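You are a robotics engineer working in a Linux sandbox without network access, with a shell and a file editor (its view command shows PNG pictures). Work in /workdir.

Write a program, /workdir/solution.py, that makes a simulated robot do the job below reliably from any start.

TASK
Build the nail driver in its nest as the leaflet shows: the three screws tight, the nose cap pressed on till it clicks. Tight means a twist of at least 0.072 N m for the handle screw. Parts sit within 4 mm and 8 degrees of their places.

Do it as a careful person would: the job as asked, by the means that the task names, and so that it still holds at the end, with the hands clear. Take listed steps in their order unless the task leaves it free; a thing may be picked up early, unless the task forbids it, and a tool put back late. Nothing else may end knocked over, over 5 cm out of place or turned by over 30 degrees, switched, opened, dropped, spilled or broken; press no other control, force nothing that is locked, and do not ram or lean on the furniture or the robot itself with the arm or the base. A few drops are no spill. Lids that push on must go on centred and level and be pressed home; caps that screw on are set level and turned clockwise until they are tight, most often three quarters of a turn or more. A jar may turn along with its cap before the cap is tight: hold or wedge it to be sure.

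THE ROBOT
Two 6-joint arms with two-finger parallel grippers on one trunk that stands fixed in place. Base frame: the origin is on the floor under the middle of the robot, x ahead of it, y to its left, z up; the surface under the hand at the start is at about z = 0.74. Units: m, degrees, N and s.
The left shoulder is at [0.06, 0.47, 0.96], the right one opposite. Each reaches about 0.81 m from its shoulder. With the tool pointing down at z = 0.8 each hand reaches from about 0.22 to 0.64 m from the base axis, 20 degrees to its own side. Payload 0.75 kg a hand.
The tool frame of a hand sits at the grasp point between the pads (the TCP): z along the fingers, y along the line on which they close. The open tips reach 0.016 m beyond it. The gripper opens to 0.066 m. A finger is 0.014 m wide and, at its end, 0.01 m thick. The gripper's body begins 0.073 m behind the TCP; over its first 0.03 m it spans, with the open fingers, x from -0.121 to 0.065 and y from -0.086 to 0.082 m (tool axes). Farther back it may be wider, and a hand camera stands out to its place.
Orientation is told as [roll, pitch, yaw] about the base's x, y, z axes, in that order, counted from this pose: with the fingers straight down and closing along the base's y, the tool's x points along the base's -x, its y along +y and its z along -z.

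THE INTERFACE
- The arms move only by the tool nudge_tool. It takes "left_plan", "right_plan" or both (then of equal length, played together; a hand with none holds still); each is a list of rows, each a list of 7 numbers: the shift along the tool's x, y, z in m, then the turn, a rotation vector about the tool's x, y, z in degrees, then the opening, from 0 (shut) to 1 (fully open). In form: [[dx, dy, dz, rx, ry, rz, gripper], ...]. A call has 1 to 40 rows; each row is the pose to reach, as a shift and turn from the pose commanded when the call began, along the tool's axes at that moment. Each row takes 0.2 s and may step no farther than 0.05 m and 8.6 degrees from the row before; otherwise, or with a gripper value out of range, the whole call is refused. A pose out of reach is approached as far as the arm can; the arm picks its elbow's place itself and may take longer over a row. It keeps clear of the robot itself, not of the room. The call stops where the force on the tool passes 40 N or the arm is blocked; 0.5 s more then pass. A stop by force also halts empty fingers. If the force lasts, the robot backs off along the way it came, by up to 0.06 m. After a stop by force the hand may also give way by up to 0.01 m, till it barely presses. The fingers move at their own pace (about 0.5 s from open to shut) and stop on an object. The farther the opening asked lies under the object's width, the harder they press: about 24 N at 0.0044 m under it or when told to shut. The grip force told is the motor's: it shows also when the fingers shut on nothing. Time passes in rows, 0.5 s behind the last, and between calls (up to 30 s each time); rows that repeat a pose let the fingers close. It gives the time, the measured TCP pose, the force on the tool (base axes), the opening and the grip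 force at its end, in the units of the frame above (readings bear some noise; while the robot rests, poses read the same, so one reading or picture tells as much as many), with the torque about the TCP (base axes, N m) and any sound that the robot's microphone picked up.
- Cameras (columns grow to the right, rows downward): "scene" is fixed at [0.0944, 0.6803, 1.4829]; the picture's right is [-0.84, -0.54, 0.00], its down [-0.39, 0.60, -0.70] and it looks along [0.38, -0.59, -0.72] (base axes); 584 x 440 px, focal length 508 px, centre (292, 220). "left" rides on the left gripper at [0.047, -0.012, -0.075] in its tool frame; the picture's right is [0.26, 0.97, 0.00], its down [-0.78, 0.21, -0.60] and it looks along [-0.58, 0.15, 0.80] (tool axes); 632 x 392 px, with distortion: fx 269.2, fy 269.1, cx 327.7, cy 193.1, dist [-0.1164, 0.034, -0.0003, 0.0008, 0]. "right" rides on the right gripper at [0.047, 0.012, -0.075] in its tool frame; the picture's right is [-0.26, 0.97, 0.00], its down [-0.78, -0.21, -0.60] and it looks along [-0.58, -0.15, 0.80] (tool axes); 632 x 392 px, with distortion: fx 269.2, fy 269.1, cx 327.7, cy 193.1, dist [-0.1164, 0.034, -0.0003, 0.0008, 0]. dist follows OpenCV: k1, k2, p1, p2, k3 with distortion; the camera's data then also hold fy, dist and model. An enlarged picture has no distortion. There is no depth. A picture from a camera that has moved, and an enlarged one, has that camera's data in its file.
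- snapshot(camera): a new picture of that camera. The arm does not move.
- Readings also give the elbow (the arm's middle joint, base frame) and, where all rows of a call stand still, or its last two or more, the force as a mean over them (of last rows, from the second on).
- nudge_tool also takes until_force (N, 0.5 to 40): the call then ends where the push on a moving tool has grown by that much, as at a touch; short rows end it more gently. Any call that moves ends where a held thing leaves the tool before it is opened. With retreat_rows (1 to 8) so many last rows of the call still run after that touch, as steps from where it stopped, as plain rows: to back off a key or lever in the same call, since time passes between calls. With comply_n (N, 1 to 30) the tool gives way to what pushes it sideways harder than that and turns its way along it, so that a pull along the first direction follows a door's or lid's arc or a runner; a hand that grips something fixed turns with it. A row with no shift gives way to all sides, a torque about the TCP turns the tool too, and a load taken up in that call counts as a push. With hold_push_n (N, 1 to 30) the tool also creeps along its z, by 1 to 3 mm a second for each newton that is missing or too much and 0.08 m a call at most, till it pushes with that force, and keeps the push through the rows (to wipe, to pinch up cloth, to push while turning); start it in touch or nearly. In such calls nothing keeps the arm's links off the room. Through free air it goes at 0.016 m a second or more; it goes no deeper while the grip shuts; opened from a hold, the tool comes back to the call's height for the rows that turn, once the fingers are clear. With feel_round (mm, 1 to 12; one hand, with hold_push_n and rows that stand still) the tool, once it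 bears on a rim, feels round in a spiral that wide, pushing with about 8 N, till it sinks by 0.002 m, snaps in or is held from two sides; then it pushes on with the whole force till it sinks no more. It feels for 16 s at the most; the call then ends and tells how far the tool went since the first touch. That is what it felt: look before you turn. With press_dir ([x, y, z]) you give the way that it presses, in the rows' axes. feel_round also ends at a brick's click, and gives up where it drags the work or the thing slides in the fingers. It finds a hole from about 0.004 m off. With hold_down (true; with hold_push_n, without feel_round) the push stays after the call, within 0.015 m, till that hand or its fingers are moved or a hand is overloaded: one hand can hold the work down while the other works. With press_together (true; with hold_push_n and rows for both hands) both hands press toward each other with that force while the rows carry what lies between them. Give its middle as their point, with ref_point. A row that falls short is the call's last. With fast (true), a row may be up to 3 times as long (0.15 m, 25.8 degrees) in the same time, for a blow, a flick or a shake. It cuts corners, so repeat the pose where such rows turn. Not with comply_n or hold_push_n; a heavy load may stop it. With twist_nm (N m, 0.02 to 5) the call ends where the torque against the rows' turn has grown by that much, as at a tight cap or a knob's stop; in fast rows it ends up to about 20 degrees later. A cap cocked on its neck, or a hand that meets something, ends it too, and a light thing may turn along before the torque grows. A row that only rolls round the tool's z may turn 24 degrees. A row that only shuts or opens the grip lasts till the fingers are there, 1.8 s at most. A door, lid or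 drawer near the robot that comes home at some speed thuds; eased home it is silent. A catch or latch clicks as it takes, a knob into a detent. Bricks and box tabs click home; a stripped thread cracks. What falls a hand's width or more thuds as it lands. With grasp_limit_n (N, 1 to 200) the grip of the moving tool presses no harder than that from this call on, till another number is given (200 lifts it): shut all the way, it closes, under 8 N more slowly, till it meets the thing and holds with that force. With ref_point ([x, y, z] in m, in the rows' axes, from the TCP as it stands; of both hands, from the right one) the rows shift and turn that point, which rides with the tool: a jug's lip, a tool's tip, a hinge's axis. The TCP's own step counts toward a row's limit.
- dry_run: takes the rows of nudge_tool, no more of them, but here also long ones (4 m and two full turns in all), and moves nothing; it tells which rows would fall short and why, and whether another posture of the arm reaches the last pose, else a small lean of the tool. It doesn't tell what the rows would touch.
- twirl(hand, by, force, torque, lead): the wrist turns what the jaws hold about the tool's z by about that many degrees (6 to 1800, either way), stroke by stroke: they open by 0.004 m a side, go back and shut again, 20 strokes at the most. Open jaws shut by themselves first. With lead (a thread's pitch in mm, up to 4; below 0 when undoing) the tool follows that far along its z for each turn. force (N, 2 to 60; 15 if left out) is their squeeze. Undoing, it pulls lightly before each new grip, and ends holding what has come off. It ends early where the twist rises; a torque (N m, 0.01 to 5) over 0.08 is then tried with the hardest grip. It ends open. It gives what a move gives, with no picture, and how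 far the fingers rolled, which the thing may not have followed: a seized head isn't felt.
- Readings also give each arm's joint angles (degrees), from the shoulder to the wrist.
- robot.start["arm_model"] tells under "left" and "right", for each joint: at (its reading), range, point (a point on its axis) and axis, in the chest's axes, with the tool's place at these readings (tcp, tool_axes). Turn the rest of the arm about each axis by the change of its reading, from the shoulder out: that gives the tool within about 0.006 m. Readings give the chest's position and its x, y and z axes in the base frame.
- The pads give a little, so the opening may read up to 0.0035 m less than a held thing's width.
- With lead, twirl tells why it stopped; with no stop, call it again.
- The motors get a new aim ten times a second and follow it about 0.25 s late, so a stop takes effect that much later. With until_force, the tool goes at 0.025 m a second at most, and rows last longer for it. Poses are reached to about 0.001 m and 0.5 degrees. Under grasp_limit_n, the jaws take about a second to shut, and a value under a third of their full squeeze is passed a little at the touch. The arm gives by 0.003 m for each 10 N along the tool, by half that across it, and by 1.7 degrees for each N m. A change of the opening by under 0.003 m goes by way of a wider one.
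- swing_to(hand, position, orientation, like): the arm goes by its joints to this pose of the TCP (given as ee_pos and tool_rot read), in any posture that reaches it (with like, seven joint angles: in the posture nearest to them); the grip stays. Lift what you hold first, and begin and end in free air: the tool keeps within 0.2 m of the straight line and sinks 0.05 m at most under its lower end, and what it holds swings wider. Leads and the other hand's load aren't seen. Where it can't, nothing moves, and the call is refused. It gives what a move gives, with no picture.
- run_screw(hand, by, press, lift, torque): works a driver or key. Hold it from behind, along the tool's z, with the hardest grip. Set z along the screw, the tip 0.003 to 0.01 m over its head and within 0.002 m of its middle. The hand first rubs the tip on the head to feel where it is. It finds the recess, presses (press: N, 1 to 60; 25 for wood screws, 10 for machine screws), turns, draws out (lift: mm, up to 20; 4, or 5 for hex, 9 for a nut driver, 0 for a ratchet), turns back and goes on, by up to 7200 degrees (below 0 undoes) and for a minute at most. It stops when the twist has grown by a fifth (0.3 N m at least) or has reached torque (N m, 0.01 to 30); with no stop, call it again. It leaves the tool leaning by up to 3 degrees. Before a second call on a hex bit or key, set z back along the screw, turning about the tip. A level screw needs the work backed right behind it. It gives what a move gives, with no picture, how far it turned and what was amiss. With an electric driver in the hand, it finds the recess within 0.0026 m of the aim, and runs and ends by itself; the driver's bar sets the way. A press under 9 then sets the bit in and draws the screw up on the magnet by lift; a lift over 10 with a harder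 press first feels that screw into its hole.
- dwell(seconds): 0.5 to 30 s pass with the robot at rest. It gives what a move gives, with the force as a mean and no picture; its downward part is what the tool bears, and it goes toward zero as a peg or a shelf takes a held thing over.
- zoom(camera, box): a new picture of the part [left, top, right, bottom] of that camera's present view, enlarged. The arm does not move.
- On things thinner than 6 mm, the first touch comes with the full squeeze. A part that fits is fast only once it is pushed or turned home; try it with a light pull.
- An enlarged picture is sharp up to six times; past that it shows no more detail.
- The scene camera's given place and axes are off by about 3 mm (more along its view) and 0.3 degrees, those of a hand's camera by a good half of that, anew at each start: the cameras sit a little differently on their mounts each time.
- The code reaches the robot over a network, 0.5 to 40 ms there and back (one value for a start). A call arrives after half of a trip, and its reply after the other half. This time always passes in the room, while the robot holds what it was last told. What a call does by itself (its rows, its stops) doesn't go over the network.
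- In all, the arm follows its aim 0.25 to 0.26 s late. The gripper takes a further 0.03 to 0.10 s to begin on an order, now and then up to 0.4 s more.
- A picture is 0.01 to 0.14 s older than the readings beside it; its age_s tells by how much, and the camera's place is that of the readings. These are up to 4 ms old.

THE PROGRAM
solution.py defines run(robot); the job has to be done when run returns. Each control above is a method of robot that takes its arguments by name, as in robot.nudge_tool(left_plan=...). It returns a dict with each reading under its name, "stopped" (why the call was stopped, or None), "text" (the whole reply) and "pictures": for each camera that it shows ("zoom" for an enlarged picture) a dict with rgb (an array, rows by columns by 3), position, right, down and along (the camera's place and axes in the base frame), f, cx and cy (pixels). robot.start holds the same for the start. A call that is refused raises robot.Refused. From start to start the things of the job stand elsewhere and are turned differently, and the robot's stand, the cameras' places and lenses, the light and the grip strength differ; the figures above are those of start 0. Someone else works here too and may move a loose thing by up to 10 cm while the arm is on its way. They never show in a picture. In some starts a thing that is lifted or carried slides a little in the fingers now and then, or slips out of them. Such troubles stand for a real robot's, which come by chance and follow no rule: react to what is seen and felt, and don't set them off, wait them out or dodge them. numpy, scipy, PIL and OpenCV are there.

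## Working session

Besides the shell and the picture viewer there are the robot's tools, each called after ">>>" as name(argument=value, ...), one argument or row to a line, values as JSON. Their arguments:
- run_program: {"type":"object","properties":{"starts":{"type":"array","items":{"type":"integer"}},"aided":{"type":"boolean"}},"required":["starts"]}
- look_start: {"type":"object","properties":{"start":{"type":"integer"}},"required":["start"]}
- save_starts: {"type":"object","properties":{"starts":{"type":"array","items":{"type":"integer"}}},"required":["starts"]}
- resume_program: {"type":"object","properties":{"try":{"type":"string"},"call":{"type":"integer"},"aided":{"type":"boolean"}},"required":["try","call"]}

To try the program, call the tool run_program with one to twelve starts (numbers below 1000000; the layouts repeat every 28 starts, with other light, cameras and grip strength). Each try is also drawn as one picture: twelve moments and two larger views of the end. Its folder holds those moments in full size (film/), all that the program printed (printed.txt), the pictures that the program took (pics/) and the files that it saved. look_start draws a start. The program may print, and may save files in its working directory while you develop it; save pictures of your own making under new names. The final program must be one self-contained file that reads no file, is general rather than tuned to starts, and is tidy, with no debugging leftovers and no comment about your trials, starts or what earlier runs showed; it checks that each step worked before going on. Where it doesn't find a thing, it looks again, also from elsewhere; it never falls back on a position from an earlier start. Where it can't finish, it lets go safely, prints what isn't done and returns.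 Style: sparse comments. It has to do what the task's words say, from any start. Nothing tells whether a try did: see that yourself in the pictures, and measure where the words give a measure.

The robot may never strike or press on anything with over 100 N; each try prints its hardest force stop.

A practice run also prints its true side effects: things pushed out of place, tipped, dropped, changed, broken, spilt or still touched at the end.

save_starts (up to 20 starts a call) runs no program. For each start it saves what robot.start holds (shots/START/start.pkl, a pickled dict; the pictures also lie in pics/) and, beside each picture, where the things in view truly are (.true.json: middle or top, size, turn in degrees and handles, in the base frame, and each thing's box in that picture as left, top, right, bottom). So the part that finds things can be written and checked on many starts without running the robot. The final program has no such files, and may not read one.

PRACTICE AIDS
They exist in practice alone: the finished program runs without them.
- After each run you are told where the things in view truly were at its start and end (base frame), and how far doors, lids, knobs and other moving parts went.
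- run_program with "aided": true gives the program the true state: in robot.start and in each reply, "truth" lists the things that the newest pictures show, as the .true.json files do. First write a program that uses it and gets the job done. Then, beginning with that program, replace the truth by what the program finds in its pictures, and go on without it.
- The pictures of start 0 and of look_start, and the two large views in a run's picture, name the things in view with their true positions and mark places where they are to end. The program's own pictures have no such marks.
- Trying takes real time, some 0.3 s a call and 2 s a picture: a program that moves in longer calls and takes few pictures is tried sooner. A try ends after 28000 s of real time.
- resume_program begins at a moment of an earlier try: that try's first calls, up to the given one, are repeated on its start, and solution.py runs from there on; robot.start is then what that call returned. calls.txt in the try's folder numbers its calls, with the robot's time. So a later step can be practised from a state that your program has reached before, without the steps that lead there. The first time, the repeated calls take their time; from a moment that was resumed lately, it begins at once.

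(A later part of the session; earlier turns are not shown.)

```bash
cd /workdir; wc src/*.py tools/*
```

```text
   89   267  1917 src/a_geom.py
  148   835  6515 src/b_shape.py
  160  1138  9148 src/c_view.py
  221  1399 10689 src/d_arm.py
  149  1327  8879 src/e_parts.py
  277  1681 13683 src/f_bench.py
  171  1165  9555 src/g_survey.py
   93   522  4711 src/h_search.py
   51   337  2447 src/i_plan.py
  155   916  8011 src/j_hands.py
   25    71  1157 src/kin0.py
    2    12    96 tools/build.sh
   54   165  3455 tools/dev.py
    4    13   262 tools/ed.py
   42   149  2781 tools/harness.py
   21    51   980 tools/kin.py
   14    44   656 tools/mont.py
   29    86  1438 tools/sdev.py
    8    21   375 tools/vdev.py
   36   115  2230 tools/viz.py
 1749 10314 88985 total
```

```bash
cd /workdir; cat src/a_geom.py src/b_shape.py src/c_view.py
```

```text
"""Builds the nail driver in its nest, guided by the hand cameras."""
import itertools
from collections import namedtuple
from contextlib import contextmanager

import cv2
import numpy as np
from scipy.optimize import least_squares
from scipy.spatial import ConvexHull, cKDTree
from scipy.spatial.transform import Rotation

MM = 0.001
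DEG = np.pi / 180
TABLE = 0.74
PLATE = 0.006
X, Y, Z = np.eye(3)
inv = np.linalg.inv
norm = np.linalg.norm


class Failed(Exception):
    """A step did not work."""


# ---------------------------------------------------------------- geometry

def rot(v):
    return cv2.Rodrigues(np.asarray(v, float))[0]


def rotvec(R):
    return Rotation.from_matrix(R).as_rotvec()


def frame(R=np.eye(3), p=(0, 0, 0)):
    T = np.eye(4)
    T[:3, :3], T[:3, 3] = R, p
    return T


def shift(x=0.0, y=0.0, z=0.0):
    """A shift given in mm."""
    return frame(p=np.array([x, y, z]) * MM)


def turn(axis, degrees):
    return frame(rot(np.asarray(axis) * degrees * DEG))


def flat(x, y, z, yaw):
    return frame(rot(Z * yaw), (x, y, z))


def twist(d):
    return frame(rot(d[3:]), d[:3])


def untwist(T):
    return np.r_[T[:3, 3], rotvec(T[:3, :3])]


def apply(T, P):
    return np.asarray(P) @ T[:3, :3].T + T[:3, 3]


def unit(v):
    return v / np.sqrt(np.sum(v * v, axis=-1, keepdims=True) + 1e-24)


def heading(T):
    return np.arctan2(T[1, 0], T[0, 0])


def angle(a, b):
    return np.arccos(np.clip(unit(a) @ unit(b), -1, 1)) / DEG


def spread(move, tilt):
    """Covariance of a pose from its deviations in mm and degrees."""
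    return np.diag(np.r_[np.ones(3) * move * MM, np.ones(3) * tilt * DEG] ** 2 + 1e-14)


def carried(T, cov):
    """The covariance of a pose's error, as felt in a frame T that rides with it."""
    R, A = T[:3, :3].T, np.zeros((6, 6))
    A[:3, :3] = A[3:, 3:] = R
    A[:3, 3:] = R @ np.cross(np.eye(3), T[:3, 3]).T
    return A @ cov @ A.T


# ---------------------------------------------------------------- shapes (in mm)

# How a thing's edge shows: weights on log RGB that fall on going outward. ANY: any contrast.
ANY, LIGHT, DARK = (0, 0, 0), (.3, .5, .2), (-.3, -.5, -.2)
BLACK, STEEL = (-1.7, -.25, 1.45), (-1.3, 0, .7)
GREY, GOLD, RED, GREEN = (-1.5, 0, 1.5), (.6, .4, -1), (1, -.7, -.3), (-1, 1, 0)


class Solid:
    """A convex body."""

    def __init__(self, corners, look=None):
        self.corners = np.asarray(corners, float) * MM
        self.planes = np.unique(ConvexHull(self.corners).equations.round(7), axis=0)
        self.look, self.centre = look, self.corners.mean(axis=0)
        self.radius = norm(self.corners - self.centre, axis=1).max() + MM

    def hides(self, eye, P, margin):
        sight, centre = P - eye, self.centre - eye
        aside = centre @ centre - (sight @ centre) ** 2 / np.einsum('ij,ij->i', sight, sight)
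        near = aside < (self.radius + margin) ** 2
        if near.any():
            normals, offsets = self.planes[:, :3], self.planes[:, 3] - margin
            start, slope = normals @ eye + offsets, sight[near] @ normals.T + 1e-15
            t = -start / slope
            near[near] = np.where(slope < 0, t, 0).max(axis=1) < np.where(slope > 0, t, 1).min(axis=1, initial=1)
        return near

    def cloud(self, step):
        points = [self.corners]
        for a, b, c in self.corners[ConvexHull(self.corners).simplices]:
            n = int(max(norm(b - a), norm(c - a), norm(c - b)) / step) + 1
            u, v = np.array(np.triu_indices(n + 1))[..., None] / n
            points.append(a + u * (b - a) + (1 - v) * (c - a))
        points = np.vstack(points)
        return points[np.unique(np.round(points / (0.7 * step)), axis=0, return_index=True)[1]]

    def top(self, T, xy):
        """The height of the body at T over these places; 0 beside it."""
        normals = self.planes[:, :3] @ T[:3, :3].T
        rise = np.where(abs(normals[:, 2]) < 1e-6, 1e-6, normals[:, 2])
        z = (normals @ T[:3, 3] - self.planes[:, 3] - xy @ normals[:, :2].T) / rise
        upper = z[..., rise > 0].min(axis=-1)
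        return upper * (upper >= z[..., rise < 0].max(axis=-1))


class Rim:
    """An edge line; it runs anticlockwise round its face, seen from outside."""

    def __init__(self, points, facing=Z, look=ANY, closed=True):
        points = np.asarray(points, float) * MM
        self.points = np.vstack([points, points[:1]]) if closed else points
        self.facing, self.look = np.asarray(facing, float), look


class Shape:
    """Solids, of which the first `surfaces` may bear other things, with more edge lines and with hollows.

    Detail finer than `grain`, such as a spring's coils, is not modelled.
    """

    def __init__(self, solids, rims=(), hollows=(), surfaces=0, grain=0.0):
        self.solids, self.rims, self.hollows = list(solids), list(rims), list(hollows)
        self.surfaces, self.grain = surfaces, grain * MM
        self.corners = np.vstack([s.corners for s in self.solids])
        self.middle = (self.corners.min(axis=0) + self.corners.max(axis=0)) / 2
        self.members = [(self, np.eye(4))]

    def hides(self, eye, P, margin):
        return np.any([s.hides(eye, P, margin) for s in self.solids], axis=0)

    def cloud(self, step):
        """Points on the solids' surfaces, about `step` mm apart."""
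        return np.vstack([s.cloud(step * MM) for s in self.solids])

    def edges(self, T, step):
        """Visible edge points, their directions and looks, with the shape at T before a camera."""
        eye = inv(T)[:3, 3]
        rows = [np.zeros((0, 9))]
        rows += [dotted(r.points, r.look, step) for r in self.rims if (eye - r.points[0]) @ r.facing > 0]
        for s in self.solids:
            seen = apply(T, s.corners)
            if s.look and seen[:, 2].min() > 0.01:
                ring = cv2.convexHull(np.float32(seen[:, :2] / seen[:, 2:]), clockwise=True, returnPoints=False)[:, 0]
                line = dotted(s.corners[np.append(ring, ring[0])], s.look, step)
                for other in self.solids:
                    if other is not s and other.look == s.look and norm(other.centre - s.centre) < other.radius + s.radius:
                        line = line[~other.hides(eye, 2 * line[:, :3] - eye, -0.2 * MM)]
                rows.append(line)
        rows = np.vstack(rows)
        return rows[~self.hides(eye, rows[:, :3], -0.2 * MM)]


class Group:
    """Shapes that are looked for together, from (shape, pose) pairs."""

    def __init__(self, members):
        self.members, self.grain = members, 0.0
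        self.corners = np.vstack([apply(T, shape.corners) for shape, T in members])
        self.middle = self.corners.mean(axis=0)


def dotted(line, look, step):
    parts = np.diff(line, axis=0)
    ends = np.cumsum(norm(parts, axis=1))
    at = np.arange(step / 2, ends[-1], step)
    k = np.searchsorted(ends, at)
    along = unit(parts[k])
    return np.hstack([line[k + 1] - along * (ends[k] - at)[:, None], along, np.zeros_like(along) + look])


def circle(centre, radius, axis=Z, n=24):
    a = np.arange(n)[:, None] * 2 * np.pi / n
    u = unit(np.cross(axis, (0.6, 0.8, 0.01)))
    return np.asarray(centre) + radius * (np.cos(a) * u + np.sin(a) * np.cross(axis, u))


def lathe(profile, look=None, axis=X, at=(0, 0, 0)):
    return Solid(np.vstack([circle(at + s * axis, r, axis) for s, r in profile]), look)


def block(xs, ys, zs, look=None):
    return Solid(list(itertools.product(xs, ys, zs)), look)


def slab(xs, ys, zs, radii, bevels, look):
    """A block with rounded upright edges and bevels below and above."""
    def ring(inset, z):
        (x0, x1), (y0, y1) = np.array([xs, ys]) + (inset, -inset)
        return level(rounded(np.c_[(x0, x1, x1, x0), (y0, y0, y1, y1), radii]), z)
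    return Solid(np.vstack([ring(bevels[0], zs[0]), ring(0, zs[0] + bevels[0]),
                            ring(0, zs[1] - bevels[1]), ring(bevels[1], zs[1])]), look)


def level(points, z):
    return np.c_[points, np.full(len(points), z)]


def rounded(corners):
    """An outline from (x, y, corner radius) rows."""
    corners, out = np.array(corners, float), []
    for before, (*at, r), after in zip(np.roll(corners, 1, 0), corners, np.roll(corners, -1, 0)):
        u, v = unit(before[:2] - at), unit(after[:2] - at)
        for a in np.linspace(0, np.pi / 2, 6 if r else 1):
            out.append(at + r * (u * (1 - np.sin(a)) + v * (1 - np.cos(a))))
    return np.array(out)


# ---------------------------------------------------------------- pictures

class View:
    """An undistorted picture, the camera's believed pose and what is known to block its sight."""

    def __init__(self, picture, pose, blockers=()):
        self.rgb = np.ascontiguousarray(picture['rgb'])
        self.soft = cv2.GaussianBlur(self.rgb.astype(np.float32), (0, 0), 0.7) + 10
        self.f, self.centre = picture['f'], np.array([picture['cx'], picture['cy']]) - 0.5
        self.size = np.array(self.rgb.shape[1::-1])
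        self.pose = pose
        self.blockers = []
        for shape, T in blockers:
            uv = self.project(apply(T, shape.corners))
            self.blockers.append((shape, inv(T) @ pose, uv.min(axis=0) - 5, uv.max(axis=0) + 5))

    def pixels(self, P):
        """Pixels of points given in the camera's frame."""
        return self.centre + self.f * P[..., :2] / np.maximum(P[..., 2:], 1e-3)

    def project(self, P):
        return self.pixels(apply(inv(self.pose), P))

    def on_level(self, pixel, z):
        ray = np.r_[(pixel - self.centre) / self.f, 1] @ self.pose[:3, :3].T
        return self.pose[:3, 3] + ray * (z - self.pose[2, 3]) / ray[2]

    def sample(self, pixels):
        pixels = np.float32(pixels)
        return cv2.remap(self.soft, pixels[..., 0], pixels[..., 1], cv2.INTER_LINEAR, borderMode=cv2.BORDER_REPLICATE)

    def free(self, P, subject=None):
        """Which points of the camera's frame are in the picture and not hidden by anything but the subject."""
        uv = self.pixels(P)
        ok = (P[:, 2] > 0.02) & (uv > 2).all(axis=1) & (uv < self.size - 3).all(axis=1)
        for shape, back, low, high in self.blockers:
            behind = ok & (uv > low).all(axis=1) & (uv < high).all(axis=1)
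            if shape is not subject and behind.any():
                nearer = P[behind] - 5 * MM * unit(P[behind])
                ok[behind] = ~shape.hides(back[:3, 3], apply(back, nearer), 0.7 * MM)
        return ok

    def edges(self, shape, T, gap=5):
        """Edge points of the shape at T (camera's frame), their pixels, outward normals and looks."""
        step, rows = gap * np.clip(apply(T, shape.corners)[:, 2].mean(), 0.07, 3) / self.f, []
        for member, M in shape.members:
            line = member.edges(T @ M, step)
            line = line[self.free(apply(T @ M, line[:, :3]), member)]
            rows.append(np.c_[apply(M, line[:, :3]), line[:, 3:6] @ M[:3, :3].T, line[:, 6:]])
        rows = np.vstack(rows)
        uv = self.pixels(apply(T, rows[:, :3]))
        along = unit(self.pixels(apply(T, rows[:, :3] + 1e-4 * rows[:, 3:6])) - uv)
        return rows[:, :3], uv, np.c_[-along[:, 1], along[:, 0]], rows[:, 6:]

    def strength(self, uv, normals, looks, offsets):
        """How well an edge shows at each offset along each normal."""
        at = uv[:, None] + offsets[..., None] * normals[:, None]
        inner, outer = self.sample(at - normals[:, None]), self.sample(at + normals[:, None])
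        fall, light = np.log(inner / outer), (inner + outer).sum(axis=2)
        shown = np.where(looks.any(axis=1)[:, None], np.einsum('nkc,nc->nk', fall, looks), 0.5 * norm(fall, axis=2))
        return shown * light / light.mean(axis=1, keepdims=True)

    def fit(self, shape, pose, cov, reach=8, start=None):
        """Fits the shape's edges, with `pose` and `cov` as the prior.

        Gives the pose, its covariance and the share of the edges that were found.
        """
        prior, weight = inv(self.pose) @ pose, inv(cov)
        T = prior if start is None else inv(self.pose) @ start
        for wide in np.geomspace(reach, 2.5, 6):
            P, uv, normals, looks = self.edges(shape, T)
            if len(P) < 8:
                return pose, cov, 0.0
            offsets = np.arange(-np.ceil(wide) - 1, np.ceil(wide) + 1.1, 0.5)
            s = self.strength(uv, normals, looks, offsets)
            before, peak, after = s[:, :-2], s[:, 1:-1], s[:, 2:]
            merit = np.sqrt(np.maximum(peak, 0)) * (peak >= before) * (peak > after)
            pick = np.arange(len(P)), np.argmax(merit * np.exp(-(offsets[1:-1] / wide) ** 2), axis=1)
            bend = np.maximum(2 * peak[pick] - before[pick] - after[pick], 1e-6)
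            found = offsets[1:-1][pick[1]] + np.clip(0.25 * (after[pick] - before[pick]) / bend, -.5, .5)
            trust = np.clip((merit[pick] ** 2 - 0.02) / 0.08, 0, 1)
            goal = uv + found[:, None] * normals
            for _ in range(4):
                seen = apply(T, P)
                miss = np.sum((goal - self.pixels(seen)) * normals, axis=1)
                slope = np.c_[normals, -np.sum(normals * seen[:, :2], axis=1) / seen[:, 2]] * self.f / seen[:, 2:]
                slope = slope @ T[:3, :3]
                J = np.c_[slope, np.cross(P, slope)]
                w = trust / (1 + (miss / (0.3 * wide)) ** 2) ** 2 / max(2.0, len(P) / 60)
                info = weight + J.T @ (w[:, None] * J)
                T = T @ twist(np.linalg.solve(info, J.T @ (w * miss) - weight @ untwist(inv(prior) @ T)))
        return self.pose @ T, inv(info), float(np.mean(trust * (abs(miss) < 1.3)))

    def search(self, shape, poses, reach):
        """Slides each pose across the picture by up to `reach` pixels; gives the best one and where it slid to."""
        blur = max(1.0, reach / 14)
        n = int(reach / blur)
        corners = np.clip(self.project(np.vstack([apply(T, shape.corners) for T in poses])), 0, self.size)
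        near = 1 - 0.1 * np.sum((np.mgrid[-n:n + 1, -n:n + 1] / max(n, 1)) ** 2, axis=0)
        low = np.int32(np.clip(corners.min(axis=0) - reach - 4, 0, self.size - 8 * blur))
        high = np.int32(np.clip(corners.max(axis=0) + reach + 4, low + 8 * blur, self.size))
        crop = self.soft[low[1]:high[1], low[0]:high[0]]
        small = cv2.GaussianBlur(np.log(cv2.resize(crop, None, fx=1 / blur, fy=1 / blur, interpolation=cv2.INTER_AREA)), (0, 0), 0.8)
        slopes = np.array([cv2.split(cv2.Sobel(small, -1, *d, ksize=1, scale=-0.5)) for d in ((1, 0), (0, 1))])
        slopes = np.pad(slopes, [(0, 0)] * 2 + [(n + 1, n + 2)] * 2)
        windows = np.lib.stride_tricks.sliding_window_view(slopes, (2 * n + 1,) * 2, (2, 3))
        results, gap = [], max(2.5 * blur, np.ptp(corners, axis=0).max() / 50)
        for pose in poses:
            T = inv(self.pose) @ pose
            P, uv, normals, looks = self.edges(shape, T, gap)
            u, v = (np.int32((uv - low + 0.5) / blur) + 1).T
            fall = np.einsum('dcnvu,nd->ncvu', windows[:, :, v, u], np.float32(normals))
            shown = np.einsum('ncvu,nc->nvu', fall, np.float32(looks))
            plain = ~looks.any(axis=1)
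            shown[plain] = 0.5 * np.sqrt(np.einsum('ncvu,ncvu->nvu', fall[plain], fall[plain]))
            score = (shown / (abs(shown) + 0.08)).sum(axis=0) * near
            v, u = np.unravel_index(np.argmax(score), score.shape)
            T[:2, 3] += np.array([u - n, v - n]) * blur * (apply(T, P)[:, 2].mean() if len(P) else 0) / self.f
            results.append((score.max() / (len(uv) + 10), pose, self.pose @ T))
        return max(results, key=lambda r: r[0])[1:]

    def sees(self, shape, pose):
        """The share of the shape's edges that are in sight."""
        T = inv(self.pose) @ pose
        if not self.free(apply(T, shape.corners), shape).any():
            return 0.0
        rows = shape.edges(T, np.ptp(shape.corners) / 20)
        return self.free(apply(T, rows[:, :3]), shape).sum() / max(len(rows), 1)

    def track(self, shape, poses, cov, reach):
        """Finds the shape within `reach` mm of one of these poses."""
        T = inv(self.pose) @ poses[0]
        depths = apply(T, self.edges(shape, T, 12)[0])[:, 2]
        depth = max(depths.mean() if len(depths) else 0.2, 0.05)
        view = self.shrunk(5 * depth / (shape.grain * self.f)) if shape.grain * self.f > 5 * depth else self
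        pixels = reach * MM * view.f / depth
        pose, start = view.search(shape, poses, pixels)
        return view.fit(shape, pose, cov, max(5, pixels / 8), start)

    def shrunk(self, scale):
        rgb = cv2.resize(self.rgb, None, fx=scale, fy=scale, interpolation=cv2.INTER_AREA)
        cx, cy = (self.centre + 0.5) * scale
        return View(dict(rgb=rgb, f=self.f * scale, cx=cx, cy=cy), self.pose,
                    [(shape, self.pose @ inv(back)) for shape, back, _, _ in self.blockers])

    def covered(self, solids):
        """The pixels that (solid, pose before the camera) pairs cover."""
        mask = np.zeros(self.rgb.shape[:2], np.float32)
        for solid, T in solids:
            seen = apply(T, solid.corners)
            if seen[:, 2].max() > 0.02:
                seen[:, 2] = np.maximum(seen[:, 2], 0.01)
                cv2.fillConvexPoly(mask, cv2.convexHull(np.int32(self.pixels(seen))), 1)
        return mask

    def clear(self):
        """The pixels that show nothing known, bare surfaces aside."""
        known = [(solid, inv(back)) for shape, back, _, _ in self.blockers for solid in shape.solids[shape.surfaces:]]
        return 1 - cv2.dilate(self.covered(known), np.ones((7, 7)))
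```

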